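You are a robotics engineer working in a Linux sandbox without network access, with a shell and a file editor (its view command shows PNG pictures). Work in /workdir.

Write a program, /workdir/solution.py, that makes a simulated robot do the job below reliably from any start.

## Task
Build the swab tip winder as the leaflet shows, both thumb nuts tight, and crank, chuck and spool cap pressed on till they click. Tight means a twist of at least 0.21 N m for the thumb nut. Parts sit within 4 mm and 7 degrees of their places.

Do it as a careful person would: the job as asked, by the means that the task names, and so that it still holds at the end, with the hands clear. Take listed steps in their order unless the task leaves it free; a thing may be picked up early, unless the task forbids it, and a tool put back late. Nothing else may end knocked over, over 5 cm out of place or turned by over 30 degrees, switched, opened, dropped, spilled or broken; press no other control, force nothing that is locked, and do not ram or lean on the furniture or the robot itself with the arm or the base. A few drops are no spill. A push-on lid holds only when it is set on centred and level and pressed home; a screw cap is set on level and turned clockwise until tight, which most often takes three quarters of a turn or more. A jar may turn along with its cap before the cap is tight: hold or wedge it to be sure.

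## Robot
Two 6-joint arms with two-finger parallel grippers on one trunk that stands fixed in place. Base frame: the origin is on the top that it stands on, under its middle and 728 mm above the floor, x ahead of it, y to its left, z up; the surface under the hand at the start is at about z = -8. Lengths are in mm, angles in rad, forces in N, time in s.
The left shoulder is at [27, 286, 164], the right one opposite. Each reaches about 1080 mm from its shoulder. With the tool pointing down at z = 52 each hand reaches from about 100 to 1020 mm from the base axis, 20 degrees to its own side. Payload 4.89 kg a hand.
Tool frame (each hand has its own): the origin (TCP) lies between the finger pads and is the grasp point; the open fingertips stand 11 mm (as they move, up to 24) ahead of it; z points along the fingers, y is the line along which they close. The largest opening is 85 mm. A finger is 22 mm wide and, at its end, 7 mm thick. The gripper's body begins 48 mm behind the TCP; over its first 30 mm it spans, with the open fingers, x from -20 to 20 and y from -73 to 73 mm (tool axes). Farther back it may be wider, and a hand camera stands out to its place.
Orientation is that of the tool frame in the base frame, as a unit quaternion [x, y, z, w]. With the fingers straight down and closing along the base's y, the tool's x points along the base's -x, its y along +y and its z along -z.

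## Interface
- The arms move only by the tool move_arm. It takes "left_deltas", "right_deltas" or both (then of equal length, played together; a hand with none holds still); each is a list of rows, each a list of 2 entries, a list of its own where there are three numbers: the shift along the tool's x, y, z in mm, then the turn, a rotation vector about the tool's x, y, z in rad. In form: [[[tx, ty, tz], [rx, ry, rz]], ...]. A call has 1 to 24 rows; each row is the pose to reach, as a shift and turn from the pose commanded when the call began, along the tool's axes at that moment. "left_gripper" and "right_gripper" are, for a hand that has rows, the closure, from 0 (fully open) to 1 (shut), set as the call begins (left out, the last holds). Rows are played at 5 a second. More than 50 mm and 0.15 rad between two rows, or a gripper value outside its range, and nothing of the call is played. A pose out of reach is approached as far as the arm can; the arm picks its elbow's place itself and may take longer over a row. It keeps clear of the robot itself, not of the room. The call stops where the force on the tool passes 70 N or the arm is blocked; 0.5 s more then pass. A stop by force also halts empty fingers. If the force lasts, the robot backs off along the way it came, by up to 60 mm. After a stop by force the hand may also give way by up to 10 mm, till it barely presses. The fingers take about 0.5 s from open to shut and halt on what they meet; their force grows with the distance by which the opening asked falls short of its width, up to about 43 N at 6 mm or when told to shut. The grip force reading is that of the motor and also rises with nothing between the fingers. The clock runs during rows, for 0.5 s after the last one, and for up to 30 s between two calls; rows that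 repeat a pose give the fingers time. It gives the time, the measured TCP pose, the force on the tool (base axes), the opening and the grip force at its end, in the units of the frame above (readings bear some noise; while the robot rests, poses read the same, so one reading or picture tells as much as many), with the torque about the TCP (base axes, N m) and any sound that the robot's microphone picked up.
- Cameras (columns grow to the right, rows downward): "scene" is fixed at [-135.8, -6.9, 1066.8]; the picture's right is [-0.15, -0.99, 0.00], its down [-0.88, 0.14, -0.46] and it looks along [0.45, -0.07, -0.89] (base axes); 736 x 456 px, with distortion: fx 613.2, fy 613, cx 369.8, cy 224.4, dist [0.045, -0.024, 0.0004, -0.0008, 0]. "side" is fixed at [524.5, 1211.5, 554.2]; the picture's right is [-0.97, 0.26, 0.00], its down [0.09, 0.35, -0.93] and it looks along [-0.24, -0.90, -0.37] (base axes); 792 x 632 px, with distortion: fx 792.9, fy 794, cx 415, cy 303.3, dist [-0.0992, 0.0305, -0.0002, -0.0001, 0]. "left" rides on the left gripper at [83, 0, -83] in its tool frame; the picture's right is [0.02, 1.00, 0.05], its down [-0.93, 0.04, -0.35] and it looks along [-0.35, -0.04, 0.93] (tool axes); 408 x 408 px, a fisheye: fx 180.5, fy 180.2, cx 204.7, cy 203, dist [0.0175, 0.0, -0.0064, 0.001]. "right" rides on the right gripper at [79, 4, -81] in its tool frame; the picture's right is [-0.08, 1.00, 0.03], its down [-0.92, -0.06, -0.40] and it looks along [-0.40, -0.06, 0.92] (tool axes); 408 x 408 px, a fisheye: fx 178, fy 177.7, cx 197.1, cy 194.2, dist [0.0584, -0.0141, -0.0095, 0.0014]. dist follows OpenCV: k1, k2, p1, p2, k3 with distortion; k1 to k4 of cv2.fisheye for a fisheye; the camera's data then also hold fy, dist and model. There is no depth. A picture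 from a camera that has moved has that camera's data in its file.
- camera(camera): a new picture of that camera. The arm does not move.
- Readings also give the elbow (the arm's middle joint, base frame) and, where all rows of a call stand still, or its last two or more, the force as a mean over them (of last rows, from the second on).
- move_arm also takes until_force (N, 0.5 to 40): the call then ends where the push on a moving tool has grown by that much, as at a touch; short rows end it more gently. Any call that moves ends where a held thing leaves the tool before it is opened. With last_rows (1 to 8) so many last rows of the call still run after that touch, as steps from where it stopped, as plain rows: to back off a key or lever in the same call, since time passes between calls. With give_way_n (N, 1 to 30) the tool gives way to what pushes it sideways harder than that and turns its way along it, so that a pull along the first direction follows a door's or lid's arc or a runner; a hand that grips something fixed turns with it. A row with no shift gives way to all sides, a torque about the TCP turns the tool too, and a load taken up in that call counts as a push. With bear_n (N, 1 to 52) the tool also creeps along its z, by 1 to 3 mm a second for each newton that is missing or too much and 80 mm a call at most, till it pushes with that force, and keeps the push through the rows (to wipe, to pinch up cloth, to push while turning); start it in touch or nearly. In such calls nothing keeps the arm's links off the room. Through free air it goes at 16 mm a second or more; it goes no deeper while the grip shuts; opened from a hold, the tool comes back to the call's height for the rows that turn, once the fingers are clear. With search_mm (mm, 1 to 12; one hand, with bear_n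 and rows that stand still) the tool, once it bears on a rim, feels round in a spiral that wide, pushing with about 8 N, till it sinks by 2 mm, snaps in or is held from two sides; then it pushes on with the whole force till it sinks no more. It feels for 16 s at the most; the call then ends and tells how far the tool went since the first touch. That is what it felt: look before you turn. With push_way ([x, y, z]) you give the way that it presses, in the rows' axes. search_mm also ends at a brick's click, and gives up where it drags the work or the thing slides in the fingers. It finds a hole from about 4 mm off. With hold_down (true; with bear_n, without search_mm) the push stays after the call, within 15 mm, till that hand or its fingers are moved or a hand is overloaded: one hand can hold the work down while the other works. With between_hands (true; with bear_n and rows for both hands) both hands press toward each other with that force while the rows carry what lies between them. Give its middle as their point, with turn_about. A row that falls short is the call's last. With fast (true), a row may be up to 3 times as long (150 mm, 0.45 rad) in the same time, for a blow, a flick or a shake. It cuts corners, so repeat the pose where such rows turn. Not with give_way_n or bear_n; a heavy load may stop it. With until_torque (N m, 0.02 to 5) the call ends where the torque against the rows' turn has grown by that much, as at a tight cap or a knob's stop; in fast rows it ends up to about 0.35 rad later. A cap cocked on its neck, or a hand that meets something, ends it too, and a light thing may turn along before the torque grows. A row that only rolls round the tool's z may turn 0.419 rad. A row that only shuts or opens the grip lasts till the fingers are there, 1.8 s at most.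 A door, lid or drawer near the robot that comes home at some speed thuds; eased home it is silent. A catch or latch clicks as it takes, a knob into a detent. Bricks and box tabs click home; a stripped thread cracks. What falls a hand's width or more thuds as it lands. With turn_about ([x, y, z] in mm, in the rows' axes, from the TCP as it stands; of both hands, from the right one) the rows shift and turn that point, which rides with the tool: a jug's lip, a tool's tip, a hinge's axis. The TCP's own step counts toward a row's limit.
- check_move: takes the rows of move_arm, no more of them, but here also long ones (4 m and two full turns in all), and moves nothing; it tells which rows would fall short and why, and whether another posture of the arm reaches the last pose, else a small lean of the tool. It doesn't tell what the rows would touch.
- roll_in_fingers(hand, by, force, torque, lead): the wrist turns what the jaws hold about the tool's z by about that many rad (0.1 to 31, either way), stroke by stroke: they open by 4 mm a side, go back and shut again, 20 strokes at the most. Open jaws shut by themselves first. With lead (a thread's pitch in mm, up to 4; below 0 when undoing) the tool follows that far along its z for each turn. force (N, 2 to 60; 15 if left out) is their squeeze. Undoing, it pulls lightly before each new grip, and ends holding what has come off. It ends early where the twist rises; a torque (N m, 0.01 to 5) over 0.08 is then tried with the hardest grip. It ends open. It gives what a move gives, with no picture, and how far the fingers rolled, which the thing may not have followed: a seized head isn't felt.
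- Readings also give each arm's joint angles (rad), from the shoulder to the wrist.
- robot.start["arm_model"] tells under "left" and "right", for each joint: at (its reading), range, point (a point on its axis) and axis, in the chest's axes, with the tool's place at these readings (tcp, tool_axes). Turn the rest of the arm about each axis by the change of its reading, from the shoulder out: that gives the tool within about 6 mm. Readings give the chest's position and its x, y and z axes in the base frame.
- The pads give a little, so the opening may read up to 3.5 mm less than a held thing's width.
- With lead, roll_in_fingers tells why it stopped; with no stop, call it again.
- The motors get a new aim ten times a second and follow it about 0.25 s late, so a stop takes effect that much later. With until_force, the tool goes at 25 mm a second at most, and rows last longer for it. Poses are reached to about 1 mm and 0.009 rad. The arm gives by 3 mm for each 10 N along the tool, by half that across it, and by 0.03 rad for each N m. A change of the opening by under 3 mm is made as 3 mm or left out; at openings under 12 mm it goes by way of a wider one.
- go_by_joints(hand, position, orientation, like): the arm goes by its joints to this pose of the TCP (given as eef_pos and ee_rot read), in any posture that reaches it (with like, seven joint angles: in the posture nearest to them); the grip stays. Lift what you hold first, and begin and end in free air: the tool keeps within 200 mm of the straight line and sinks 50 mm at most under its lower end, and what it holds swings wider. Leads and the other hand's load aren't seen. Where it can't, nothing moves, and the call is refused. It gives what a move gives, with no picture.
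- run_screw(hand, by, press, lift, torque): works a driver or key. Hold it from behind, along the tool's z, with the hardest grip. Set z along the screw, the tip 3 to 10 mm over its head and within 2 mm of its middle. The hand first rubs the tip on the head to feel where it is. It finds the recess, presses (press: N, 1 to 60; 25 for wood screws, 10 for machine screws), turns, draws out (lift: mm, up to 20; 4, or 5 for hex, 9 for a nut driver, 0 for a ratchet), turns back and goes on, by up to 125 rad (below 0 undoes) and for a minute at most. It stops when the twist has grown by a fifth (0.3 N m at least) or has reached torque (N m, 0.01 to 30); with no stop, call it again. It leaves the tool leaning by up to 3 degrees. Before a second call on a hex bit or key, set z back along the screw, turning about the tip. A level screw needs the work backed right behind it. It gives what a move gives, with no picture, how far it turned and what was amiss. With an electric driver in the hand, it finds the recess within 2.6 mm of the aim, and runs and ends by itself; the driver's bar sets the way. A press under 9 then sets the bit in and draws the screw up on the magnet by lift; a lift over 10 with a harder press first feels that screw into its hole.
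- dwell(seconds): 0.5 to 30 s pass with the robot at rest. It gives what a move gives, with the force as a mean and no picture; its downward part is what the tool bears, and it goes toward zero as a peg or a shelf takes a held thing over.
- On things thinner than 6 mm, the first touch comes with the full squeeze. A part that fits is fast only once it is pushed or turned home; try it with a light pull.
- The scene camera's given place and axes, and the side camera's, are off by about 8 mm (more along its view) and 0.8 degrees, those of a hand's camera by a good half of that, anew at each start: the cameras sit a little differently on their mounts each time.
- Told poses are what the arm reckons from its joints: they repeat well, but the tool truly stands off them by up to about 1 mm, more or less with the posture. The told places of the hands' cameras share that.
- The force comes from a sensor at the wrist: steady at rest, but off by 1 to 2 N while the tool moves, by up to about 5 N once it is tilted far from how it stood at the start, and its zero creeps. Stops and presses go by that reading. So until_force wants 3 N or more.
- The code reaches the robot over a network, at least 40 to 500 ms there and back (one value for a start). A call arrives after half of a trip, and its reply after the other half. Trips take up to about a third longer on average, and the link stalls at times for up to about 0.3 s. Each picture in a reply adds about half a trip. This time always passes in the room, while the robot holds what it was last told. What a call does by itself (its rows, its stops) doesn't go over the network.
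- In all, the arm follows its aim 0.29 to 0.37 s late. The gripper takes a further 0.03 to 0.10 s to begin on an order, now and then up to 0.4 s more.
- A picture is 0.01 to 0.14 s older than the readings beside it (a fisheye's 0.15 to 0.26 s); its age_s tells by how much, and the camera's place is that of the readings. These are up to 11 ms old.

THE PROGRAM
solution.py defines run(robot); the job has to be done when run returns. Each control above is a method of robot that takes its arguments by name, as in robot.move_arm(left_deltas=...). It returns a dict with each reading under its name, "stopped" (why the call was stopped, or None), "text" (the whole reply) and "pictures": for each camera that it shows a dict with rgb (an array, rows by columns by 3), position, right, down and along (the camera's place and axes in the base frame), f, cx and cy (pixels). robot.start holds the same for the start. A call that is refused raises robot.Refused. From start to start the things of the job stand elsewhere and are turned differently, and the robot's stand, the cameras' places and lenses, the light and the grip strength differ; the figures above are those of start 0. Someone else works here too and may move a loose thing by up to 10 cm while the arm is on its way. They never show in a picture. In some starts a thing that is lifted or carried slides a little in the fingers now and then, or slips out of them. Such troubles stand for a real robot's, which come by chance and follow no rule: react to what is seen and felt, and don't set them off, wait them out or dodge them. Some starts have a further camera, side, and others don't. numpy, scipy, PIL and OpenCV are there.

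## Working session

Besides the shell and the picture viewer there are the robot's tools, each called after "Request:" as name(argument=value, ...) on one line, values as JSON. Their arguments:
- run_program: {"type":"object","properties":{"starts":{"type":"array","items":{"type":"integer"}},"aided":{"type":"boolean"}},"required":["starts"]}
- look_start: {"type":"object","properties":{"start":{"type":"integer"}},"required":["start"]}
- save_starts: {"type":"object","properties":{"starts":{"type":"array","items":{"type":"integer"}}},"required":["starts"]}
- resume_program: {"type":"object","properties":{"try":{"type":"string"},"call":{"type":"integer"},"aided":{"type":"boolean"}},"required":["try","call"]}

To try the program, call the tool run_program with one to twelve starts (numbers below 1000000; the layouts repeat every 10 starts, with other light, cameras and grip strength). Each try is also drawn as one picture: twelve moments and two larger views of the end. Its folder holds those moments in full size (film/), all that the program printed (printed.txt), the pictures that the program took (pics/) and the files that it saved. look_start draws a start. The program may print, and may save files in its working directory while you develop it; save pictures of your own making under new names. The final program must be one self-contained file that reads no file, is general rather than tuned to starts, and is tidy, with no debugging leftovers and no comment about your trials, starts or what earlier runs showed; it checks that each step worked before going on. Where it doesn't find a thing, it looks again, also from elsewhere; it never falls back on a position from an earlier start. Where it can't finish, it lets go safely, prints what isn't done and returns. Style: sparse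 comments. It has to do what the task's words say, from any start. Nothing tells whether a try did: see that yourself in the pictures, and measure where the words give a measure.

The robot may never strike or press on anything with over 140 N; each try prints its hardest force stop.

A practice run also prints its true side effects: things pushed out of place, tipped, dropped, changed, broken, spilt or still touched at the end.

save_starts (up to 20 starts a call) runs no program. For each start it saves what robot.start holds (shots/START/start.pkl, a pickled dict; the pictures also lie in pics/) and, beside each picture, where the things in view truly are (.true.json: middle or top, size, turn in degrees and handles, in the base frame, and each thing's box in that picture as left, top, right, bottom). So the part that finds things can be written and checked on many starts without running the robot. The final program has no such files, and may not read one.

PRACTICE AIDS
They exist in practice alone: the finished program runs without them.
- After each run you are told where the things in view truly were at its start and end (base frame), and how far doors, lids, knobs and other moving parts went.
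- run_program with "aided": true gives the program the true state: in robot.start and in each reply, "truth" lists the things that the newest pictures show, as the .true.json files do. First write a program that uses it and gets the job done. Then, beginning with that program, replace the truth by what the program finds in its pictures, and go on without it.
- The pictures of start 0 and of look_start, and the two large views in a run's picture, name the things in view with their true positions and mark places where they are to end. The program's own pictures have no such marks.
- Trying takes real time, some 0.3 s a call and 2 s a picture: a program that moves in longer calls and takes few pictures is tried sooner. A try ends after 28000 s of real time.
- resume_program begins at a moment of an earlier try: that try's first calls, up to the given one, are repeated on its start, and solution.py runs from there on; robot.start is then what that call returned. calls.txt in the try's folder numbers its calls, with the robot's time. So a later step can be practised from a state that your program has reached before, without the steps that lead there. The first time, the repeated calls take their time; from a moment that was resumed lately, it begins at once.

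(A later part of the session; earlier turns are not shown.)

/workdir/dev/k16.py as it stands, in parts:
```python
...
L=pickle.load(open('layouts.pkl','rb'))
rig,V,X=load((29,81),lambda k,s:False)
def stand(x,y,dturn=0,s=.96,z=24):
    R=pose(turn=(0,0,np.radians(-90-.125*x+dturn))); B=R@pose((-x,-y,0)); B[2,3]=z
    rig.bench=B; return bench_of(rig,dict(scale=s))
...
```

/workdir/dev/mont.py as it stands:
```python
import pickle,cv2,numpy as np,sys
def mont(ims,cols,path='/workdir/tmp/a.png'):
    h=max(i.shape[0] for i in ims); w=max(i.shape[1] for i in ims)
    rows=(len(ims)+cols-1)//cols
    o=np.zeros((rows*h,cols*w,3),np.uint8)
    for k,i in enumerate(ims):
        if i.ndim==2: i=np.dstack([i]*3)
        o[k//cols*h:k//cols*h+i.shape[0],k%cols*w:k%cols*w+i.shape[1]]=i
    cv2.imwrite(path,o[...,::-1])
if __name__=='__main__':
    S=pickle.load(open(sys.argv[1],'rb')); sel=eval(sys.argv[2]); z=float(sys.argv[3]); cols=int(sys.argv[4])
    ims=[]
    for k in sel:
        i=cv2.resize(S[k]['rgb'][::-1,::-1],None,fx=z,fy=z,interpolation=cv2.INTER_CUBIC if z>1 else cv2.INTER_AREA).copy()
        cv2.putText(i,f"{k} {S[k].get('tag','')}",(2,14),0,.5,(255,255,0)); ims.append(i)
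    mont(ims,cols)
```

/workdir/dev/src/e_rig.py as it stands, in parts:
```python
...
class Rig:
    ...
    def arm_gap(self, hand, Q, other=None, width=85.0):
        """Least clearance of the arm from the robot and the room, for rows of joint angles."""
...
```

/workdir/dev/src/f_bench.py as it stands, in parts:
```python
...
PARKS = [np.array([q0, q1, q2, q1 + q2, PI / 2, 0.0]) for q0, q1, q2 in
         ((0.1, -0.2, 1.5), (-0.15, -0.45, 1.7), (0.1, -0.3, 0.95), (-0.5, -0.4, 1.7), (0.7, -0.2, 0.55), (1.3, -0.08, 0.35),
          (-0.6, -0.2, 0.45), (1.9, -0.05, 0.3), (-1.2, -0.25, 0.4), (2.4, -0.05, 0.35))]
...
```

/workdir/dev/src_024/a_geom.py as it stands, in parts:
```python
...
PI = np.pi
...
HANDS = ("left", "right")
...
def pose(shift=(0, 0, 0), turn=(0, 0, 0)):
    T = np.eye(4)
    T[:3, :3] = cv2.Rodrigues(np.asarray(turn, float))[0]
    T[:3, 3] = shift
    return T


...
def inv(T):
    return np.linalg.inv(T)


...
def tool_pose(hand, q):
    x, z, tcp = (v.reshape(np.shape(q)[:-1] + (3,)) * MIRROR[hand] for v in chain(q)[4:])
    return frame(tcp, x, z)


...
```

```bash
cd /workdir/dev && cat src/e_rig*; grep -n "parks" src/*; cat off.py
```

```text
# ---------------------------------------------------------------- keeping clear

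def beads(a, b, radius, count):
    centres = np.moveaxis(np.linspace(a, b, count), 0, -2)
    return np.concatenate([centres, np.full(centres.shape[:-1] + (1,), radius)], -1)


def arm_balls(hand, Q, width=85.0):
    """Balls (x, y, z, radius) round the upper arm, forearm, wrist and hand, with the robot's own margins."""
    side, elbow, wrist, out, x, z, tcp = chain(Q)
    y, tip = np.cross(z, x), tcp + (tip_reach(width) - 6) * z
    knuckle, finger = (min(57, 40 + width / 4)) * y, (width / 2 + 5) * y
    groups = [[beads(ARM_ROOT + 70 * side, ARM_ROOT + 146 * side, 79, 3),
               beads(ARM_ROOT + 138 * side, elbow + 138 * side, 56, 10),
               beads(elbow + 27 * side, elbow + 147 * side, 85, 3)],
              [beads(elbow + 7 * side, wrist + 7 * side, 48, 9)],
              [beads(wrist - 15 * side, wrist + 127 * side, 53, 4),
               beads(wrist + 134 * side, wrist + 134 * side + 111 * out, 47, 4)],
              [beads(tcp - 262 * z, tcp - 110 * z, 46, 6),
               beads(tcp - 100 * z + 60 * x, tcp - 94 * z + 87 * x, 18, 2),
               beads(tcp - 100 * z - 27 * x, tcp - 81 * z - 25 * x, 33, 2),
               beads(tcp - 52 * z - knuckle, tcp - 52 * z + knuckle, 25, 5),
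               beads(tip - finger, tip + finger, 10, 2)]]
    return [np.concatenate(g, 1) * np.append(MIRROR[hand], 1) for g in groups]


TRUNK = np.concatenate([beads((60, y, 23), (60, y, 23), 102, 1) for y in (-420, 420)]
                       + [beads((60, y, 64), (60, y, 195), 74, 5) for y in (-420, 420)]
                       + [beads((56, y, 98), (-20, y, 98), 17, 5) for y in (-10, 10)]
                       + [beads((0, 0, 0), (0, 0, 35), 54, 2), beads((48, 0, 85), (-110, 0, 85), 20, 8),
                          beads((-20, 0, 100), (-160, 0, 750), 34, 26), beads((-110, -40, 860), (-110, 40, 860), 90, 2)])


def ball_gap(moving, fixed):
    gaps = cdist(moving[..., :3].reshape(-1, 3), fixed[:, :3]) - fixed[:, 3]
    return (gaps.min(1).reshape(moving.shape[:2]) - moving[..., 3]).min(1)


@lru_cache(maxsize=None)
def hand_points(width):
    """Points all over the fingers, the camera and the box opposite to it, in the tool frame."""
    blocks = hand_blocks(width)
    boxes = [np.array(list(itertools.product(*sides)), float)
             for sides in (((64, 104), (-22, 22), (-112, -74)), ((-58, -30), (-24, 24), (-120, -76)))]
    points = np.concatenate([wire(b, 9 if k < 2 else 4) for k, b in enumerate(blocks + boxes)])
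    return np.unique(points.round(1), axis=0)


class Relief:
    """Height map of whatever stands on the table."""
    LOW, CELL, SIZE = np.array([-250.0, -800]), 2.0, (520, 800)

    def __init__(self, heights):
        self.heights, self.grown = heights, {}

    @classmethod
    def cells(cls, points):
        index = np.clip(((points[..., :2] - cls.LOW) / cls.CELL).round().astype(int), 0, np.subtract(cls.SIZE, 1))
        return index[..., 0], index[..., 1]

    @classmethod
    def grid(cls, z=0.0):
        x, y = np.indices(cls.SIZE) * cls.CELL + cls.LOW[:, None, None]
        return np.stack([x, y, z + 0 * x], -1)

    def plus(self, clouds):
        heights = np.full(self.SIZE, -99, np.float32)
        for points in clouds:
            np.maximum.at(heights, self.cells(points), points[:, 2].astype(np.float32))
        return Relief(np.maximum(self.heights, cv2.morphologyEx(heights, cv2.MORPH_CLOSE, np.ones((3, 3)))))

    def at(self, points, margin=0):
        """The greatest height within the margin round each point; with a negative margin, the least."""
        if margin not in self.grown:
            disc = cv2.getStructuringElement(cv2.MORPH_ELLIPSE if margin < 20 else cv2.MORPH_RECT, (2 * int(abs(margin) / self.CELL) + 1,) * 2)
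            self.grown[margin] = (cv2.dilate if margin > 0 else cv2.erode)(self.heights, disc)
        return self.grown[margin][self.cells(np.asarray(points))]

    def gap(self, points, margin=0):
        return (points[..., 2] - self.at(points, margin)).min(-1)


# ---------------------------------------------------------------- the robot

ROWS = 22


class Rig:
    """Readings, pictures and collision-free moves."""

    def __init__(self, robot):
        self.robot, self.now = robot, dict(robot.start)
        self.mounts = {h: Mount(inv(self.tool(h)) @ camera_frame(robot.camera(camera=h)["pictures"][h])) for h in HANDS}
        self.bench, self.snaps, self.setbacks = None, 0, (0, 0)
        self.random = np.random.default_rng(0)

    def tool(self, hand):
        return pose(self.now[hand + "_eef_pos"], Rotation.from_quat(self.now[hand + "_ee_rot"]).as_rotvec())

    def joints(self, hand):
        return np.delete(self.now[hand + "_joint angles"], 2)

    def width(self, hand):
        return float(np.clip(self.now[hand + "_grip_width"], 0, 85))

    def force(self, hand):
        return np.array(self.now[hand + "_force"])

    def call(self, name, **arguments):
        try:
            reply = getattr(self.robot, name)(**arguments)
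        except self.robot.Refused as refusal:
            raise Failed(f"{name} was refused: {refusal}") from refusal
        self.now.update(reply)
        self.snaps += bool(re.search("heard.*(snap|click)", reply["text"]))
        return reply

    def look(self, hand):
        picture = self.call("camera", camera=hand)["pictures"][hand]
        self.mounts[hand].note(inv(self.tool(hand)) @ camera_frame(picture))
        view = View(picture, hand, self.mounts[hand], self.width(hand))
        balls = [TRUNK, self.balls(OTHER[hand]), arm_balls(hand, self.joints(hand))[0][0]]
        for *centre, radius in np.concatenate(balls):
            sight = centre - view.eye
            if angle(sight, view.frame[:3, 2]) < 1.15 + np.arctan2(radius, norm(sight)):
                size = np.tan(np.arcsin(min(0.9, 0.88 * radius / norm(sight)))) * norm(sight)
                view.cover(apply(frame(centre, (0.3, 0.5, 0.8), sight), ring(size, 0, 16)[0]))
        return view

    def balls(self, hand, q=None):
        return np.concatenate(arm_balls(hand, self.joints(hand) if q is None else q), 1)[0]

    @staticmethod
    def rows(start, poses):
        return [[D[:3, 3].tolist(), rotvec(D).tolist()] for D in inv(start) @ np.array(poses)]

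    def reachable(self, hand, poses):
        return "fall short" not in self.call("check_move", **{hand + "_deltas": self.rows(self.tool(hand), poses)})["text"]

    def play(self, hand, poses, width=None, **options):
        start = self.tool(hand)
        if width is not None:
            options[hand + "_gripper"] = float(np.clip(1 - width / 85, 0, 1))
        for k in range(0, len(poses), ROWS):
            reply = self.call("move_arm", **{hand + "_deltas": self.rows(start, poses[k:k + ROWS])}, **options)
            start = poses[k:k + ROWS][-1]
            if reply["stopped"] or norm(self.tool(hand)[:3, 3] - start[:3, 3]) > 25:
                break
        return reply

    def line(self, hand, goal, step=45.0, hold=1, **options):
        return self.play(hand, between(self.tool(hand), goal, step) + [goal] * hold, **options)

    def grip(self, hand, width):
        return self.play(hand, [self.tool(hand)] * 2, width=width)

    def admit(self, point):
        """Takes the table to be free as far back as this point, where a part lies."""
        x, y, _ = apply(inv(self.bench), point)
        self.setbacks = max(0, y - 173) * (x > 110), max(0, y - 173)

    def room_gap(self, balls):
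        """Distance from the walls, the shelves and the leaflet's corner behind the board."""
        if self.bench is None:
            return np.full(balls.shape[:-1], np.inf)
        x, y, z = np.moveaxis(apply(inv(self.bench), balls[..., :3]), -1, 0)
        leaflet = np.maximum(0.9 * (205 + self.setbacks[0] - y) + 0.42 * z, np.maximum(130 - x, z - 250))
        clutter = np.maximum(225 + self.setbacks[1] - y, z - 110)
        shelves = np.maximum(200 - y, 640 - z)
        return np.minimum.reduce([628 - x, 440 - y, leaflet, clutter, shelves, 700 - balls[..., 1], balls[..., 0] + 330]) \
            - 0.85 * balls[..., 3]

    def arm_gap(self, hand, Q, other=None, width=85.0):
        """Least clearance of the arm from the robot and the room, for rows of joint angles."""
        upper, fore, wrist, tool = arm_balls(hand, Q, width)
        whole = np.concatenate([upper, fore, wrist, tool], 1)
        own, outer = np.concatenate([upper, fore[:, :-1]], 1)[:, :, None], tool[:, None, 1:]
        gaps = [self.room_gap(whole).min(1), ball_gap(whole[:, 6:], TRUNK),
                (norm(own[..., :3] - outer[..., :3]) - own[..., 3] - outer[..., 3]).min((1, 2)),
                (wrist[..., 2] - 130).min(1)]
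        if other is not None:
            gaps.append(ball_gap(whole, other))
        return np.min(gaps, 0)

    def route(self, hand, start, goal, cargo, relief, tries):
        """Joint angles along a clear way between two sets of them, or None; detours grow as two random trees."""
        other, width = self.balls(OTHER[hand]) + (0, 0, 0, 12), self.width(hand)
        spare = self.arm_gap(hand, [start, goal], other, width) - 1

        def clear(a, b):
            Q = np.linspace(a, b, 2 + int(np.abs(b - a).max() / 0.04))
            poses = tool_pose(hand, Q)
            needed = np.minimum(np.clip(spare.min(), 3, 10), (spare + 25 * cdist(Q, [start, goal])).min(1))
            return (poses[:, 2, 2].max() < -0.2 and np.all(self.arm_gap(hand, Q, other, width) >= needed)
                    and relief.gap(apply(poses, cargo), 16).min() > 10)

        if clear(start, goal):
            return [start, goal]
        trees = [[start]], [[goal]]
        for k in range(tries):
            via = (start + goal) / 2 + self.random.normal(size=6) * (0.2 + 0.9 * k / tries) * [1, 0.7, 1, 0.3, 0.3, 0.8]
            via[3] += (via - (start + goal) / 2)[1:3].sum()
            way = min(trees[k % 2], key=lambda w: norm(w[-1] - via))
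            via = np.clip(way[-1] + (via - way[-1]) * min(1, 0.6 / norm(via - way[-1])), JOINT_LOW + 0.05, JOINT_HIGH - 0.05)
            if clear(way[-1], via):
                trees[k % 2].append(way + [via])
                rest = min(trees[1 - k % 2], key=lambda w: norm(w[-1] - via))
                if clear(via, rest[-1]):
                    way, short = (way + [via] + rest[::-1])[::1 - 2 * (k % 2)], [start]
                    while len(way) > 1:
                        way = way[next(n for n in range(len(way) - 1, 0, -1) if n == 1 or clear(way[0], way[n])):]
                        short.append(way[0])
                    return short
        return None

    def ways(self, hand, goal, relief, cargo, floors):
        """Rows of tool poses that lead up, across and down to the goal, with the cargo clear of everything."""
        other = self.balls(OTHER[hand])
        for floor, tries in [(floor, 0) for floor in floors] + [(80, 150), (0, 600), (0, 600)]:
            start = self.tool(hand)
            ends = [raised(T, max(0, 14 - relief.gap(apply(T, cargo), 16), floor - apply(T, cargo)[:, 2].min())) for T in (start, goal)]
            up, down = between(start, ends[0]), between(ends[1], goal)
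            Q = joints_for(hand, [start, *up, ends[1], *down], 0.09)
            if np.isnan(Q).any():
                continue
            rising, sinking = np.split(self.arm_gap(hand, Q, other, self.width(hand)), [1 + len(up)])
            free = rising.min() > min(0, rising[0]) - 2 - tries / 60 and sinking.min() > 0
            way = free and self.route(hand, Q[len(up)], Q[1 + len(up)], cargo, relief, tries)
            if way:
                rows = up + ends[:1] if ends[0][2, 3] > start[2, 3] + 1 else []
                for a, b in zip(way, way[1:]):
                    rows += thin(tool_pose(hand, np.linspace(a, b, 2 + int(np.abs(b - a).max() / 0.01)))) + [tool_pose(hand, b)]
                yield rows + (ends[1:] + down + [goal] if ends[1][2, 3] > goal[2, 3] + 1 else [])

    def rise(self, hand, relief, load=()):
        """Goes straight up till the hand can open wide and its load is clear."""
        cargo = np.concatenate([hand_points(round(self.width(hand))), hand_points(85), np.reshape(load, (-1, 3))])
        lack = 10 - relief.gap(apply(self.tool(hand), cargo), 16)
        if lack > 2:
            self.line(hand, raised(self.tool(hand), lack), 25, hold=0)

    def travel(self, hand, goal, relief, load=(), width=None):
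        widths = {round(self.width(hand)), round(self.width(hand) if width is None else width)}
        cargo = sparse(np.concatenate([hand_points(w) for w in widths] + [np.reshape(load, (-1, 3))]), 9)
        if max(widths) > min(widths) + 2:
            self.rise(hand, relief)
        floors = (30, 55, 80, 105, 135, 170) if len(load) else (80, 105, 55, 135, 30, 170)
        for rows in self.ways(hand, goal, relief, cargo, floors):
            while rows and self.reachable(hand, rows[:ROWS]):
                if self.play(hand, rows[:ROWS], width=width)["stopped"]:
                    raise Failed(f"the {hand} hand was stopped on its way")
                rows = rows[ROWS:]
            if not rows and norm(self.tool(hand)[:3, 3] - goal[:3, 3]) < 7:
                return
        raise Failed(f"no clear way for the {hand} hand")


def sparse(points, cell):
    """One point of each cell, the foremost along z."""
    points = points[np.argsort(-points[:, 2])]
    return points[np.unique((points / cell).round(), axis=0, return_index=True)[1]]


def thin(poses):
    """Keeps as few poses of a dense path as the rows of a move allow."""
    kept = [poses[0]]
    for T, following in zip(poses[1:], poses[2:]):
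        if norm((following - kept[-1])[:3, 3]) > 46 or np.sum((following * kept[-1])[:3, :3]) < 1 + 2 * np.cos(0.135):
            kept.append(T)
    return kept[1:] + [poses[-1]]
src/f_bench.py:36:        self.parks, self.parts, self.phantoms, self.snags = {}, [], [], []
src/f_bench.py:71:                self.parks = {h: [q for q in PARKS if rig.arm_gap(h, q)[0] > 3] for h in HANDS}
src/f_bench.py:85:        for k, park in enumerate(self.parks[OTHER[hand]]):
src/f_bench.py:99:        for park in sorted(self.parks[other], key=lambda q: 4 * np.abs(q - now).max() - min(60, ball_gap(balls, rig.balls(other, q)).min())):
src/i_work.py:341:    for hand in bench.parks:
src/i_work.py:342:        park = tool_pose(hand, bench.parks[hand][0])
import glob,pickle,sys,time
for f in sorted(glob.glob('/workdir/dev/src/[a-z]_*.py')): exec(compile(open(f).read(),f,'exec'))
from mont import mont
np.set_printoptions(precision=2, suppress=True, linewidth=160)
class Fake:
    class Refused(Exception): pass
    def __init__(s,S): s.start=pickle.load(open('/workdir/shots/0/start.pkl','rb'))
    def camera(s,camera): return s.start if not hasattr(s,'cur') else dict(s.cur['now'],pictures={camera:s.cur},text='',stopped=None)
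def shots(d):
    f=open(d+'/shots.pkl','rb'); S=[]
    while f.peek(1): S.append(pickle.load(f))
    return S[0] if isinstance(S[0],list) else S
def load(run,sel=None):
    d=glob.glob(f'/workdir/runs/{run[0]:03d}_start{run[1]}' if isinstance(run,tuple) else f'/workdir/runs/{run:03d}_*')[0]
    S=shots(d); X=pickle.load(open(d+'/extra.pkl','rb'))
    fk=Fake(S); rig=Rig(fk); V=[]
    for h in HANDS:
        ss=[s for s in S if s['hand']==h]
        if ss: rig.mounts[h].told=ss[-1]['told']; rig.mounts[h].count=10**6; rig.mounts[h].fix=ss[-1]['fix']
    for k,s in enumerate(S):
        if s['hand'] not in HANDS or (sel and not sel(k,s)): continue
        fk.cur=s; v=rig.look(s['hand']); v.tag=s['tag']; v.truth=s['truth']; v.k=k; v.now=s['now']; v.parts=s.get('parts'); v.plate=s.get('plate'); V.append(v)
    rig.bench=S[-1]['bench']
    return rig,V,X
def crop(v,c,half,n=300,pts=None,gamma=.75,text=None):
    c=np.asarray(c,float); a=unit(c-v.eye); r=unit(np.cross(a,EZ)); d=np.cross(a,r)
    u,w=np.meshgrid(np.linspace(-half,half,n),np.linspace(-half,half,n))
    i=sample(v.rgb,v.project(c+u[...,None]*r+w[...,None]*d),cv2.INTER_CUBIC)
    i=(255*(i/255)**gamma).astype(np.uint8)
    if pts is not None and len(pts):
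        fr=sample(v.free,v.project(pts))>.99
        q=pts-v.eye; q=q/(q@a)[:,None]*norm(c-v.eye)
        for x,y,f in zip((q@r/half+1)/2*(n-1),(q@d/half+1)/2*(n-1),fr): cv2.circle(i,(int(x*16),int(y*16)),11,(0,255,0) if f else (255,0,255),-1,cv2.LINE_AA,4)
    if text: cv2.putText(i,text,(2,12),0,.42,(0,0,0),3); cv2.putText(i,text,(2,12),0,.42,(255,255,0))
    return i
def over(v,shape,T,s,n=300,text=None,half=None):
    M=scaled(T,s)
    return crop(v,apply(M,shape.middle),half or norm(shape.hull-shape.middle).max()+6,n,apply(M,shape.edges(apply(inv(M),v.eye))[0]),text=text)
def full(v,z=1.0,mask=True):
    i=v.rgb.copy()
    if mask: i[cv2.morphologyEx(v.free,cv2.MORPH_GRADIENT,np.ones((2,2)))>0]=(255,0,0)
    i=cv2.resize(i[::-1,::-1],None,fx=z,fy=z,interpolation=cv2.INTER_CUBIC if z>1 else cv2.INTER_AREA).copy(); cv2.putText(i,f'{v.k} {v.tag}',(2,12),0,.42,(255,255,0)); return i
import json
def truth_of(st):
    out={}
    for i in (st%10,st%10+10):
        for f in glob.glob(f'/workdir/shots/{i}/pics/*.true.json'):
            for t in json.load(open(f))['things']:
                if max(t.get('size',[999]))<215: out[(t['name'],tuple(t['centre']))]=t
    return list(out.values())

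def bench_of(rig,X):
    b=Bench(rig); b.scale=X['scale']; b.plate=rig.bench; b.parks={h:[q for q in PARKS if rig.arm_gap(h,q)[0]>3] for h in HANDS}; b.lay_ground(); return b
SETS=[(8,k) for k in (1,7,8,9)]+[(12,k) for k in (0,3,4,5,6,10,12,13,15,16)]
KN={s.kind.name:s.kind for s in STEPS}
def gt(run): return [Part(KN[n],T) for n,T in pickle.load(open(f'/workdir/dev/gt/{run[0]}_{run[1]}.pkl','rb'))]
def ready(run,sel=None):
    rig,V,X=load(run,sel); b=bench_of(rig,X)
    for h in HANDS: b.learn_tints([v for v in V if v.hand==h and v.k<17])
    return b,V
def err(b,p,T):
    k=p.kind; c=apply(p.pose,b.scale*k.shape.middle); a=np.degrees(angle(T[:3,2],p.pose[:3,2]))
    if k.ends_alike: a=min(a,180-a)
    if not k.is_round: a=max(a,np.degrees(angle(T[:3,0],p.pose[:3,0])))
    return norm(apply(T,b.scale*k.shape.middle)-c),a
def short(k): return {RED:'red',BLUE:'blue',IDLER:'idler'}.get(k,k.name.split()[-1])

def restore(b,v):
    b.parts=[]
    for n,T,st in v.parts: b.parts.append(Part(KN[n],T)); b.parts[-1].seated=st
    b.plate=v.plate; b.lay_ground(); b.rig.now.update(v.now)
```

```bash
cd /workdir/dev && cat src/a_geom*; cat src/i_work*
```

```text
"""Builds the swab tip winder with two arms and their hand cameras. Lengths are in mm, angles in rad."""
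import contextlib
import copy
import itertools
import re
from functools import cached_property, lru_cache

import cv2
import numpy as np
from scipy import ndimage
from scipy.spatial.distance import cdist
from scipy.spatial.transform import Rotation

PI = np.pi
EX, EY, EZ = np.eye(3)
HANDS = ("left", "right")
OTHER = {"left": "right", "right": "left"}


class Failed(Exception):
    """A step did not work out."""


# ---------------------------------------------------------------- geometry

def unit(v):
    v = np.asarray(v, float)
    return v / np.maximum(np.linalg.norm(v, axis=-1, keepdims=True), 1e-9)


def norm(v):
    return np.linalg.norm(v, axis=-1)


def dot(a, b):
    return np.sum(a * b, -1)


def pose(shift=(0, 0, 0), turn=(0, 0, 0)):
    T = np.eye(4)
    T[:3, :3] = cv2.Rodrigues(np.asarray(turn, float))[0]
    T[:3, 3] = shift
    return T


def frame(origin, x, z):
    z = unit(z)
    y = unit(np.cross(z, x))
    T = np.zeros(y.shape[:-1] + (4, 4)) + np.eye(4)
    T[..., :3, :] = np.stack(np.broadcast_arrays(np.cross(y, z), y, z, origin), -1)
    return T


def inv(T):
    return np.linalg.inv(T)


def apply(T, points):
    if T.ndim == 3:
        return points @ T[:, :3, :3].transpose(0, 2, 1) + T[:, None, :3, 3]
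    return np.asarray(points, float) @ T[:3, :3].T + T[:3, 3]


def rotvec(T):
    return Rotation.from_matrix(T[:3, :3]).as_rotvec()


def raised(T, dz):
    return pose((0, 0, dz)) @ T


def turned(T, turn, about):
    return pose(about, turn) @ pose(-np.asarray(about)) @ T


def heading(v):
    return np.arctan2(v[..., 1], v[..., 0])


def level(yaw):
    return np.stack([np.cos(yaw), np.sin(yaw), np.zeros_like(yaw)], -1)


def angle(a, b):
    return np.arccos(np.clip(unit(a) @ unit(b), -1, 1))


def downward(point, yaw, lean=0.0):
    """Tool pose with the camera behind the point as seen along yaw; lean swings the fingers forward."""
    return frame(point, -level(yaw), -EZ) @ pose(turn=(0, -lean, 0))


def between(A, B, step=45.0, turn=0.13):
    D = inv(A) @ B
    w = rotvec(D)
    n = int(max(1, np.ceil(norm(D[:3, 3]) / step), np.ceil(norm(w) / turn)))
    return [A @ pose(D[:3, 3] * k / n, w * k / n) for k in range(1, n + 1)]


# ---------------------------------------------------------------- arm kinematics

MIRROR = {"left": np.array([1.0, -1, 1]), "right": np.ones(3)}
ARM_ROOT = np.array([60.0, -420, 164])
JOINT_LOW = np.array([-2.9, -1.6, 0.12, -1.1, 0.3, -2.98])
JOINT_HIGH = np.array([2.9, 1.9, 2.82, 4.7, 2.85, 2.98])


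def chain(q):
    """Joint centres and axes of the right arm for rows of joint angles."""
    q = np.atleast_2d(q)
    q0, q1, q2, q3, q4, q5 = q.T[:, :, None]
    ahead = np.cos(q0) * EX + np.sin(q0) * EY
    side = np.cos(q0) * EY - np.sin(q0) * EX
    elbow = ARM_ROOT + 425 * (np.sin(q1) * ahead + np.cos(q1) * EZ)
    wrist = elbow + 392 * (np.sin(q1 + q2) * ahead + np.cos(q1 + q2) * EZ)
    pitch = q1 + q2 - q3
    out = np.cos(pitch) * ahead - np.sin(pitch) * EZ
    z = np.cos(q4) * side - np.sin(q4) * (np.cos(pitch) * EZ + np.sin(pitch) * ahead)
    x = -np.cos(q5) * out - np.sin(q5) * np.cross(z, out)
    return side, elbow, wrist, out, x, z, wrist + 134 * side + 100 * out + 242 * z


def tool_pose(hand, q):
    x, z, tcp = (v.reshape(np.shape(q)[:-1] + (3,)) * MIRROR[hand] for v in chain(q)[4:])
    return frame(tcp, x, z)


def joints_for(hand, T, beyond=0.0):
    """Elbow-up joint angles for one tool pose or a stack of them; NaN where out of reach."""
    x, z, tcp = (np.asarray(T)[..., :3, k] * MIRROR[hand] for k in (0, 2, 3))
    r = tcp - 242 * z - ARM_ROOT
    with np.errstate(invalid="ignore"):
        q0 = heading(r) - np.arcsin(134 / norm(r[..., :2]))
        ahead, side = level(q0), level(q0 + PI / 2)
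        pitch = np.arctan2(-dot(z, ahead), -z[..., 2])
        out = np.cos(pitch)[..., None] * ahead - np.sin(pitch)[..., None] * EZ
        far, high = dot(r - 100 * out, ahead), (r - 100 * out)[..., 2]
        q2 = np.arccos((far ** 2 + high ** 2 - 425 ** 2 - 392 ** 2) / (2 * 425 * 392))
        q1 = np.arctan2(far, high) - np.arctan2(392 * np.sin(q2), 425 + 392 * np.cos(q2))
        q = np.stack([q0, q1, q2, q1 + q2 - pitch, np.arccos(dot(z, side)),
                      np.arctan2(-dot(x, np.cross(z, out)), -dot(x, out))], -1)
    return np.where(np.all((q > JOINT_LOW - beyond) & (q < JOINT_HIGH + beyond), -1, keepdims=True), q, np.nan)


def tip_reach(width):
    """How far the fingertips stand ahead of the TCP at an opening."""
    return np.sqrt(57.5 ** 2 - (width / 2 - 5.7) ** 2) - 33.0



# ---------------------------------------------------------------- handling a part

TWIST, THREAD_PITCH = 0.3, 1.25


class Transfer:
    """Carries out one planned move of a part."""

    def __init__(self, stock, part, move, step):
        self.stock, self.bench, self.rig = stock, stock.bench, stock.bench.rig
        self.part, self.move, self.step = part, move, step
        self.hand, self.kind, self.scale, self.width = move.hand, part.kind, stock.bench.scale, move.grip.width
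        self.held, self.snaps = inv(move.grip.tool), self.rig.snaps
        self.stance = inv(self.bench.plate) @ move.place @ self.held

    @property
    def tool(self):
        return self.rig.tool(self.hand)

    @property
    def relief(self):
        return self.bench.relief(self.part)

    @property
    def load(self):
        return apply(self.held, self.scale * self.kind.shape.hull)

    @property
    def goal(self):
        return self.bench.plate @ self.stance @ inv(self.held)

    def height(self):
        return self.tool[2, 3] - self.goal[2, 3]

    def holding(self):
        return -4.5 < self.rig.width(self.hand) - self.width < 2.5

    def clicked(self):
        return self.step.fit == "click" and (self.rig.snaps > self.snaps or self.part.caught)

    def check_hold(self):
        if not self.holding():
            raise Failed(f"the {self.kind.name} is not in the fingers")

    def opening(self, T):
        relief, widths = self.relief, [min(85, round(self.width + play)) for play in (16, 12, 9, PLAY)]
        return next((w for w in widths if relief.gap(apply(T, hand_points(w)), 6) > 1), widths[-1])

    def press(self, force, rows=8, **options):
        return self.rig.play(self.hand, [self.tool] * rows, bear_n=force, **options)

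    def look(self):
        """A picture with the parts that stand in front of this one blanked out."""
        view, points = self.rig.look(self.hand), self.bench.speckle([p for p in self.bench.parts if p is not self.part])[0]
        return view.without(points[norm(points - view.eye) < norm(self.bench.cloud(self.part) - view.eye).min()])

    def pick(self):
        rig, hand, part, shape = self.rig, self.hand, self.part, self.kind.shape
        pick, opening = self.move.pick, self.opening(self.move.pick)
        back = pick @ pose((0, 0, -28))
        back = raised(back, max(0, 3 - self.relief.gap(apply(back, hand_points(opening)), 4)))[:3, 3] - pick[:3, 3]
        self.bench.make_way(hand, [pick])
        rig.travel(hand, pose(back) @ pick, self.bench.relief(), width=opening)
        view = self.look()
        T = fit_edges([view], shape, part.pose, self.scale, (1, 1), (3, 2, 1.5))[0]
        in_sight = sample(view.free, view.project(self.bench.cloud(part))).mean() > 0.5
        if in_sight and appraise([view], self.kind, T, self.scale)[1] < 0.2:
            raise Failed(f"the {self.kind.name} has moved")
        pick = T @ inv(part.pose) @ pick
        rig.line(hand, pick, 5, until_force=6)
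        if norm((self.tool - pick)[:3, 3]) > 3:
            rig.line(hand, pose(back) @ pick)
            raise Failed(f"the fingers did not get round the {self.kind.name}")
        rig.grip(hand, 0)
        if not self.holding():
            self.let_go()
            raise Failed(f"the {self.kind.name} was missed")
        view, part.doubtful = self.look(), False
        slack = (2, 0.7, 0, 0, 0, 0 if self.kind.is_round else 0.01)
        self.held = inv(view.tool) @ fit_edges([view], shape, view.tool @ self.held, self.scale, slack, (4, 2.5, 1.5), axes=view.tool[:3, :3])[0]

    def watch(self):
        """Measures how the part sits in the fingers now, and where the plate is; tells whether it still hangs straight."""
        self.check_hold()
        view, pads = self.rig.look(self.hand), (tip_reach(self.width) - 8) * EZ
        axes, jaws = frame(0 * EZ, view.tool[:3, 0], EZ)[:3, :3], copy.copy(view)
        jaws.free = cv2.dilate(view.free, np.ones((7, 7)))

        def fit(slide=0, swing=0):
            T = raised(view.tool @ turned(self.held, swing * EY, pads), -slide)
            slack = (1, 0.4, 1, 0, 0.1) if swing else (0.4, 0.4, 2.5 if slide else 0.3, 0, 0.01)
            T = fit_edges([jaws], self.kind.shape, T, self.scale, slack, (5, 3, 2, 1.5)[not swing:], axes=axes)[0]
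            return T, appraise([jaws], self.kind, T, self.scale)[1] - 0.05 * bool(slide) - 0.14 * bool(swing)

        fits = [fit(slide) for slide in (0, -3, 3, 7, 11, 15, 19)] + [fit(swing=a) for a in (-0.8, -0.5, -0.2, 0.2, 0.5, 0.8)]
        T, sure = max(fits, key=lambda found: found[1])
        self.part.pose, self.held = T, inv(view.tool) @ T
        self.bench.track_plate([view])
        return sure > 0.15 and norm(rotvec(self.held @ self.move.grip.tool)) < 0.1

    def stuck(self):
        """Tries with a light pull whether a part that is near its seat has already caught there."""
        start, part = self.tool, self.part
        if self.step.fit != "slide" and not part.caught and misfit(self.bench, part, self.step)[0] < 12:
            if self.rig.line(self.hand, raised(start, 8), 0.7, hold=0, until_force=4)["stopped"] and self.holding():
                self.rig.line(self.hand, start, 4)
                part.caught = True
        return part.caught

    def carry(self):
        rig, hand = self.rig, self.hand
        rig.line(hand, raised(self.tool, 16), 8, hold=0)
        self.check_hold()
        self.part.pose = self.tool @ self.held
        self.bench.make_way(hand, [self.goal])
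        rig.travel(hand, raised(self.goal, 18 + self.move.final * self.scale * self.step.stroke), self.relief, self.load)

    def lower(self, T):
        self.rig.line(self.hand, raised(T, -12), 2, until_force=3)
        self.check_hold()
        self.let_go()

    def let_go(self):
        if self.holding():
            self.part.pose = self.tool @ self.held
            self.part.last_seen = self.bench.middle(self.part)
        self.rig.grip(self.hand, max(self.opening(self.tool), self.rig.width(self.hand) + 4))
        self.rig.line(self.hand, self.tool @ pose((0, 0, -22)), 11, hold=0)
        self.rig.rise(self.hand, self.bench.relief())

    def sink(self):
        """Lowers the part, feeling for the hole where it lands on a rim; tells whether it went on."""
        enough = 2.5 if self.step.fit == "slide" else self.scale * self.step.stroke - 4
        widths, before = [5, 3], np.inf
        while widths and self.height() > enough and self.holding() and not self.clicked():
            sank, before = before - self.height(), self.height()
            if sank > 1.5:
                self.rig.line(self.hand, raised(self.tool, -self.height() - 5), 2.5 if np.isinf(sank) else 1.2, until_force=5)
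            else:
                self.press(10, 3, search_mm=widths.pop(), push_way=(-self.tool[2, :3]).tolist())
        if self.clicked():
            return True
        self.check_hold()
        return self.height() <= enough

    def insert(self):
        stroke = self.scale * self.step.stroke
        for _ in range(3):
            if not self.watch():
                raise Failed(f"the {self.kind.name} has shifted in the fingers")
            self.rig.line(self.hand, raised(self.goal, stroke + 4), 5, until_force=5)
            if self.sink():
                return
            self.rig.line(self.hand, raised(self.tool, stroke + 14 - self.height()), 8)
        self.bench.snags.append((self.hand, self.move.place))
        raise Failed(f"the {self.kind.name} did not go into its place")

    def tighten(self):
        rig, hand = self.rig, self.hand
        self.part.pose = self.tool @ self.held
        for _ in range(6):
            reply = rig.call("roll_in_fingers", hand=hand, by=25, force=20, torque=TWIST, lead=THREAD_PITCH * self.scale)
            tight = "torque asked" in reply["text"]
            if tight or self.height() < -2:
                break
        rig.rise(hand, self.bench.relief())
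        if not tight:
            raise Failed("the thumb nut did not come tight")

    def click(self):
        rig, hand = self.rig, self.hand
        if not self.clicked():
            self.press(20)
        self.let_go()
        if self.clicked():
            return
        top = apply(self.bench.seat(self.step), self.scale * self.kind.shape.solids[0].z[-1] * EZ)
        touch = frame(top, self.tool[:3, 0], -EZ) @ pose((0, 0, -tip_reach(0)))
        rig.line(hand, raised(touch, 30))
        rig.grip(hand, 0)
        rig.line(hand, raised(touch, -4), 4, until_force=5)
        for force in (32, 42, 52):
            if not self.clicked():
                self.press(force)
        rig.line(hand, raised(touch, 30), 15)
        if not self.clicked():
            raise Failed(f"the {self.kind.name} did not click")

    def set_aside(self):
        """Puts the held part down on a free spot of the board."""
        rig, hand, relief = self.rig, self.hand, self.relief
        rig.rise(hand, relief, self.load)
        for spot, turn in itertools.product(free_spots(self.bench, relief), (0, 0.5, -0.5, 1, -1, 1.6, -1.6)):
            T = pose(turn=turn * EZ) @ self.tool
            cloud = apply(T, np.concatenate([self.load, hand_points(round(self.width))]))
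            T = pose(spot - (*cloud[:len(self.load), :2].mean(0), cloud[:, 2].min())) @ T
            clear = relief.gap(apply(T, np.concatenate([self.load, hand_points(round(self.width + PLAY))])), 4) > -1
            if clear and self.bench.elbow_room(hand, [T], 50.0)[0] > 4:
                self.bench.make_way(hand, [T])
                rig.travel(hand, raised(T, 14), relief, self.load)
                return self.lower(T)
        self.lower(raised(self.tool, -relief.gap(apply(self.tool, self.load))))

    def recover(self):
        """Leaves the hand empty and clear after a mishap with the part in it."""
        with contextlib.suppress(Failed):
            if self.holding():
                return self.set_aside()
        if self.rig.width(self.hand) > 3:
            self.rig.line(self.hand, raised(self.tool, -self.relief.gap(apply(self.tool, self.load)) - 3), 4, until_force=4)
            return self.let_go()
        below = apply(self.tool @ self.held, self.scale * self.kind.shape.middle)
        self.part.last_seen = np.append(below[:2], self.bench.floor.at(below) + 10)
        self.stock.lose(self.part)
        self.rig.line(self.hand, raised(self.tool, 50))

    def run(self, in_place):
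        try:
            self.pick()
        except Failed:
            self.bench.snags.append((self.hand, self.move.pick))
            raise
        try:
            if not (in_place and self.sink() or self.stuck()):
                self.carry()
                if not self.move.final:
                    return self.lower(self.goal)
                self.insert()
        except Failed:
            if self.holding():
                self.bench.snags.append((self.hand, self.move.pick))
            self.recover()
            raise
        {"slide": self.let_go, "screw": self.tighten, "click": self.click}[self.step.fit if self.move.final else "slide"]()


def draw_out(bench, part):
    """Draws a part that cannot be gripped where it lies towards the open, with shut fingers bearing lightly on it."""
    rig, relief, cloud, middle = bench.rig, bench.relief(part), bench.cloud(part), bench.middle(part)
    inward, foot = unit(free_spots(bench, relief)[0] - middle), cloud[:, 2].min()

    def worth(way):
        buried = np.array([np.sum(relief.at(cloud + d * way) > cloud[:, 2] + 3) for d in (0, 4, 8, 14, 22, 30)])
        blocked = np.mean(np.maximum.accumulate(buried) > buried[0] + 2)
        crowded = np.mean([relief.at(cloud + 24 * way, margin) > foot + 4 for margin in (8, 16, 24)])
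        return 0.4 * way @ inward - 3 * blocked - crowded + 0.1 * rig.random.normal()

    way = max(ring(1, 0, 16)[0], key=worth)
    back = cloud[norm((cloud - middle)[:, :2]) < 17]
    top = back[back[:, 2] > back[:, 2].max() - 1]
    top = top[norm(top - top.mean(0) + 8 * way).argmin()]
    tools = np.array([downward(top, yaw, lean) @ pose((-11 * np.sign(lean), 0, -tip_reach(0)))
                      for lean in (0, -0.4, 0.4, -0.8, 0.8) for yaw in 2 * PI * spread(24)])
    gaps = np.min([relief.gap(apply(tools, hand_points(0)) + d * way, 4) for d in (0, 15, 30)], 0)
    costs = np.array([strain(bench, hand, tools) + strain(bench, hand, pose(30 * way) @ tools) for hand in HANDS])
    costs += 3 * (1 + tools[:, 2, 2]) + 0.3 * np.clip(2 - gaps, 0, 30)
    if costs.min() >= FAR:
        raise Failed(f"the {part.kind.name} is out of reach")
    h, k = np.unravel_index(costs.argmin(), costs.shape)
    hand, touch = HANDS[h], tools[k]
    bench.snags.append((hand, touch))
    bench.make_way(hand, [touch])
    rig.travel(hand, raised(touch, 20 - min(0, gaps[k])), bench.relief(), width=0)
    rig.line(hand, raised(touch, -5), 4, until_force=3)
    for _ in range(3):
        if norm(rig.force(hand)[:2]) < 10:
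            rig.line(hand, pose(10 * way) @ rig.tool(hand), 2.5, hold=0, bear_n=5)
    rig.line(hand, raised(rig.tool(hand), 30), 15, hold=0)
    part.pose, part.last_seen = pose(15 * way) @ part.pose, middle + 15 * way


# ---------------------------------------------------------------- the job

def misfit(bench, part, step):
    """How far the part is off its seat: sideways, upwards and in tilt."""
    centre = bench.scale * part.kind.shape.middle * EZ
    offset = apply(part.pose, centre) - apply(bench.seat(step), centre)
    tilt = angle(part.pose[:3, 2], EZ)
    return norm(offset[:2]), offset[2], min(tilt, PI - tilt) if part.kind.ends_alike else tilt


def confirm(bench, part, step, hand):
    """Looks whether the part sits in its place."""
    spot = apply(bench.seat(step), bench.scale * part.kind.shape.middle)
    views = bench.close_ups(hand, spot, 2)
    if not (views and bench.track_plate(views)):
        bench.regain_plate()
    scene = Scene(bench, views, part.kind, spot, part)
    if not scene.views:
        return False
    part.pose, _, sure = scene.refit(*(raised(bench.seat(step), dz) for dz in (0, 5, 10)))
    aside, above, tilt = misfit(bench, part, step)
    return sure > 0.25 and aside < 3 and abs(above) < 3 and tilt < 0.12


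def install(stock, step):
    bench, mishaps, fitted = stock.bench, [], False
    for _ in range(20):
        part = stock.locate(step.kind, bench.seat(step)[:3, 3])
        aside, above, tilt = misfit(bench, part, step)
        if part.caught:
            part.pose, aside, tilt = raised(bench.seat(step), above), 0, 0
        in_place = aside < 3 and above < step.stroke - 2 and tilt < 0.15
        if not (in_place and above < 2.5 and (fitted or step.fit == "slide")):
            fitted, spot = False, bench.middle(part)
            seat = raised(part.pose, -above) if in_place else bench.seat(step)
            stubborn = sum(norm(where - spot) < 8 for where, _ in mishaps) % 4 == 3 and not in_place
            move = None if stubborn else plan(bench, part, seat, 1.0 if step.fit == "slide" else 0.0, step.fit == "slide" or tilt < 0.15)
            try:
                if not move:
                    draw_out(bench, part)
                    raise Failed("there was no way to take hold of it")
                Transfer(stock, part, move, step).run(in_place and move.final)
                fitted = move.final
            except Failed as mishap:
                mishaps.append((spot, mishap))
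                if part.doubtful:
                    stock.dismiss(part)
            if not (fitted and (confirm(bench, part, step, move.hand) or step.fit == "click")):
                continue
        part.pose, part.seated = bench.seat(step), True
        return
    raise Failed(f"the {step.kind.name} could not be fitted ({mishaps[-1][1] if mishaps else 'it did not stay in its place'})")


def run(robot):
    rig = Rig(robot)
    bench, done = Bench(rig), 0
    try:
        bench.find_plate()
        views = bench.calibrate()
        stock = Stock(bench)
        stock.take(views + bench.survey())
        for step in STEPS:
            install(stock, step)
            done += 1
    except Failed as trouble:
        print(f"Stopped: {trouble}. Not fitted: {', '.join(step.kind.name for step in STEPS[done:])}.")
    for hand in bench.parks:
        park = tool_pose(hand, bench.parks[hand][0])
        with contextlib.suppress(Failed):
            bench.make_way(hand, [park])
            rig.travel(hand, park, bench.relief(), width=85)
```

```bash
cd /workdir/dev && export OMP_NUM_THREADS=1 OPENBLAS_NUM_THREADS=1 && cat > k17.py <<'E'
from k16 import *
for x,y in ((140,-130),(140,-170),(90,-150),(99,-159),(120,-160),(-140,-130)):
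  for dt in (-5,0,5):
    b=stand(x,y,dt)
    for h in HANDS[1:] if x>0 else HANDS[:1]:
        print(x,y,dt,h,np.array([rig.arm_gap(h,q)[0] for q in PARKS]).round())
print([ (np.round(inv(l['bench'])[:2,3]) if isinstance(l,dict) and 'bench' in l else type(l)) for l in (L.values() if isinstance(L,dict) else L)])
E
python k17.py
```

```text
140 -130 -5 right [-80. -65. -61. -55. -12.  -1. -78. -62. -82. -95.]
140 -130 0 right [ -80.  -65.  -48.  -55.  -24.   -6.  -54.  -71.  -57. -109.]
140 -130 5 right [ -80.  -65.  -32.  -55.  -32.  -14.  -27.  -76.  -29. -119.]
140 -170 -5 right [-80. -65. -21. -55. -12.  -1. -38. -62. -42. -95.]
140 -170 0 right [ -80.  -65.   -8.  -55.  -24.   -6.  -14.  -71.  -17. -109.]
140 -170 5 right [ -80.  -65.    5.  -55.  -32.  -14.   13.  -76.   11. -119.]
90 -150 -5 right [-80. -65. -24. -55.  24.  43. -27. -23. -30. -62.]
90 -150 0 right [-80. -65.  -8. -55.  16.  34.   0. -27.  -2. -71.]
90 -150 5 right [-80. -65.  11. -55.  12.  26.  30. -27.  29. -76.]
99 -159 -5 right [-80. -65. -19. -55.  17.  35. -24. -30. -28. -68.]
99 -159 0 right [-80. -65.  -3. -55.   9.  27.   3. -35.   0. -78.]
99 -159 5 right [-80. -65.  15. -55.   4.  18.  32. -36.  31. -85.]
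120 -160 -5 right [-80. -65. -25. -55.   2.  16. -37. -47. -40. -82.]
120 -160 0 right [-80. -65. -10. -55.  -8.  12. -11. -54. -14. -95.]
120 -160 5 right [ -80.  -65.    7.  -55.  -15.    1.   18.  -57.   16. -103.]
-140 -130 -5 left [-80. -65. -32. -55.  47.  47. -27.  47. -29.  47.]
-140 -130 0 left [-80. -65. -48. -55.  47.  47. -54.  47. -57.  47.]
-140 -130 5 left [-80. -65. -61. -55.  32.  47. -78.  47. -82.  31.]
[<class 'tuple'>, <class 'tuple'>, <class 'tuple'>, <class 'tuple'>, <class 'tuple'>, <class 'tuple'>, <class 'tuple'>, <class 'tuple'>, <class 'tuple'>, <class 'tuple'>]
```

```bash
cd /workdir/dev && export OMP_NUM_THREADS=1 OPENBLAS_NUM_THREADS=1 && cat > k18.py <<'E'
from k16 import *
Q=np.array([(q0,q1,q2,q1+q2,PI/2,0) for q0 in np.arange(-1.6,2.6,.1) for q1 in np.arange(-.7,.2,.05) for q2 in np.arange(.25,1.6,.1)])
G=[]
for x in (-150,-100,0,100,125,150):
  for y in (-130,-160,-270):
    for dt in (-5,5):
        R=pose(turn=(0,0,np.radians(-90-.125*x+dt))); B=R@pose((-x,-y,0)); B[2,3]=24; rig.bench=B
        for h in HANDS: G.append(rig.arm_gap(h,Q))
G=np.array(G); m=G.min(0)
for k in np.argsort(-m)[:25]: print(Q[k,:3],m[k].round(),tool_pose('right',Q[k])[:3,3].round())
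for q in PARKS: print(q[:3],tool_pose('right',q)[:3,3].round())
E
python k18.py
```

```text
[-0.4  -0.7   0.95] 53.0 [  41. -267.  627.]
[-0.4  -0.65  0.85] 52.0 [  39. -266.  645.]
[-0.4  -0.6   0.75] 51.0 [  37. -265.  660.]
[-0.5  -0.6   0.75] 51.0 [  53. -263.  660.]
[-0.5  -0.6   0.85] 51.0 [  87. -282.  653.]
[-0.4  -0.55  0.65] 51.0 [  36. -264.  674.]
[-0.5  -0.55  0.75] 51.0 [  85. -281.  669.]
[-0.5  -0.55  0.65] 51.0 [  51. -263.  674.]
[-0.4  -0.5   0.55] 50.0 [  35. -264.  686.]
[-0.5  -0.5   0.55] 50.0 [  50. -262.  686.]
[-0.5  -0.5   0.65] 50.0 [  85. -281.  683.]
[-0.5  -0.65  0.95] 49.0 [  88. -283.  635.]
[-0.5  -0.65  0.85] 49.0 [  55. -264.  645.]
[-0.5  -0.45  0.55] 49.0 [  84. -280.  695.]
[-0.4  -0.45  0.45] 49.0 [  34. -264.  697.]
[-0.5  -0.45  0.45] 49.0 [  50. -262.  697.]
[-0.5  -0.4   0.45] 49.0 [  84. -280.  705.]
[-0.5  -0.35  0.35] 48.0 [  84. -280.  713.]
[-0.4  -0.4   0.45] 48.0 [  70. -279.  705.]
[-0.4  -0.35  0.35] 48.0 [  70. -279.  713.]
[-0.4  -0.45  0.55] 48.0 [  70. -279.  695.]
[-0.4  -0.5   0.65] 48.0 [  71. -279.  683.]
[-0.4  -0.55  0.75] 47.0 [  71. -279.  669.]
[-0.4  -0.6   0.85] 47.0 [  73. -280.  653.]
[-0.4  -0.65  0.95] 47.0 [  74. -280.  635.]
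[ 0.1 -0.2  1.5] [ 438. -247.  443.]
[-0.15 -0.45  1.7 ] [ 364. -330.  428.]
[ 0.1  -0.3   0.95] [ 257. -266.  640.]
[-0.5 -0.4  1.7] [ 398. -452.  418.]
[ 0.7  -0.2   0.55] [  88. -221.  707.]
[ 1.3  -0.08  0.35] [ -23. -220.  723.]
[-0.6  -0.2   0.45] [ 229. -373.  718.]
[ 1.9  -0.05  0.3 ] [-124. -297.  726.]
[-1.2  -0.25  0.4 ] [ 204. -421.  721.]
[ 2.4  -0.05  0.35] [-174. -387.  721.]
```

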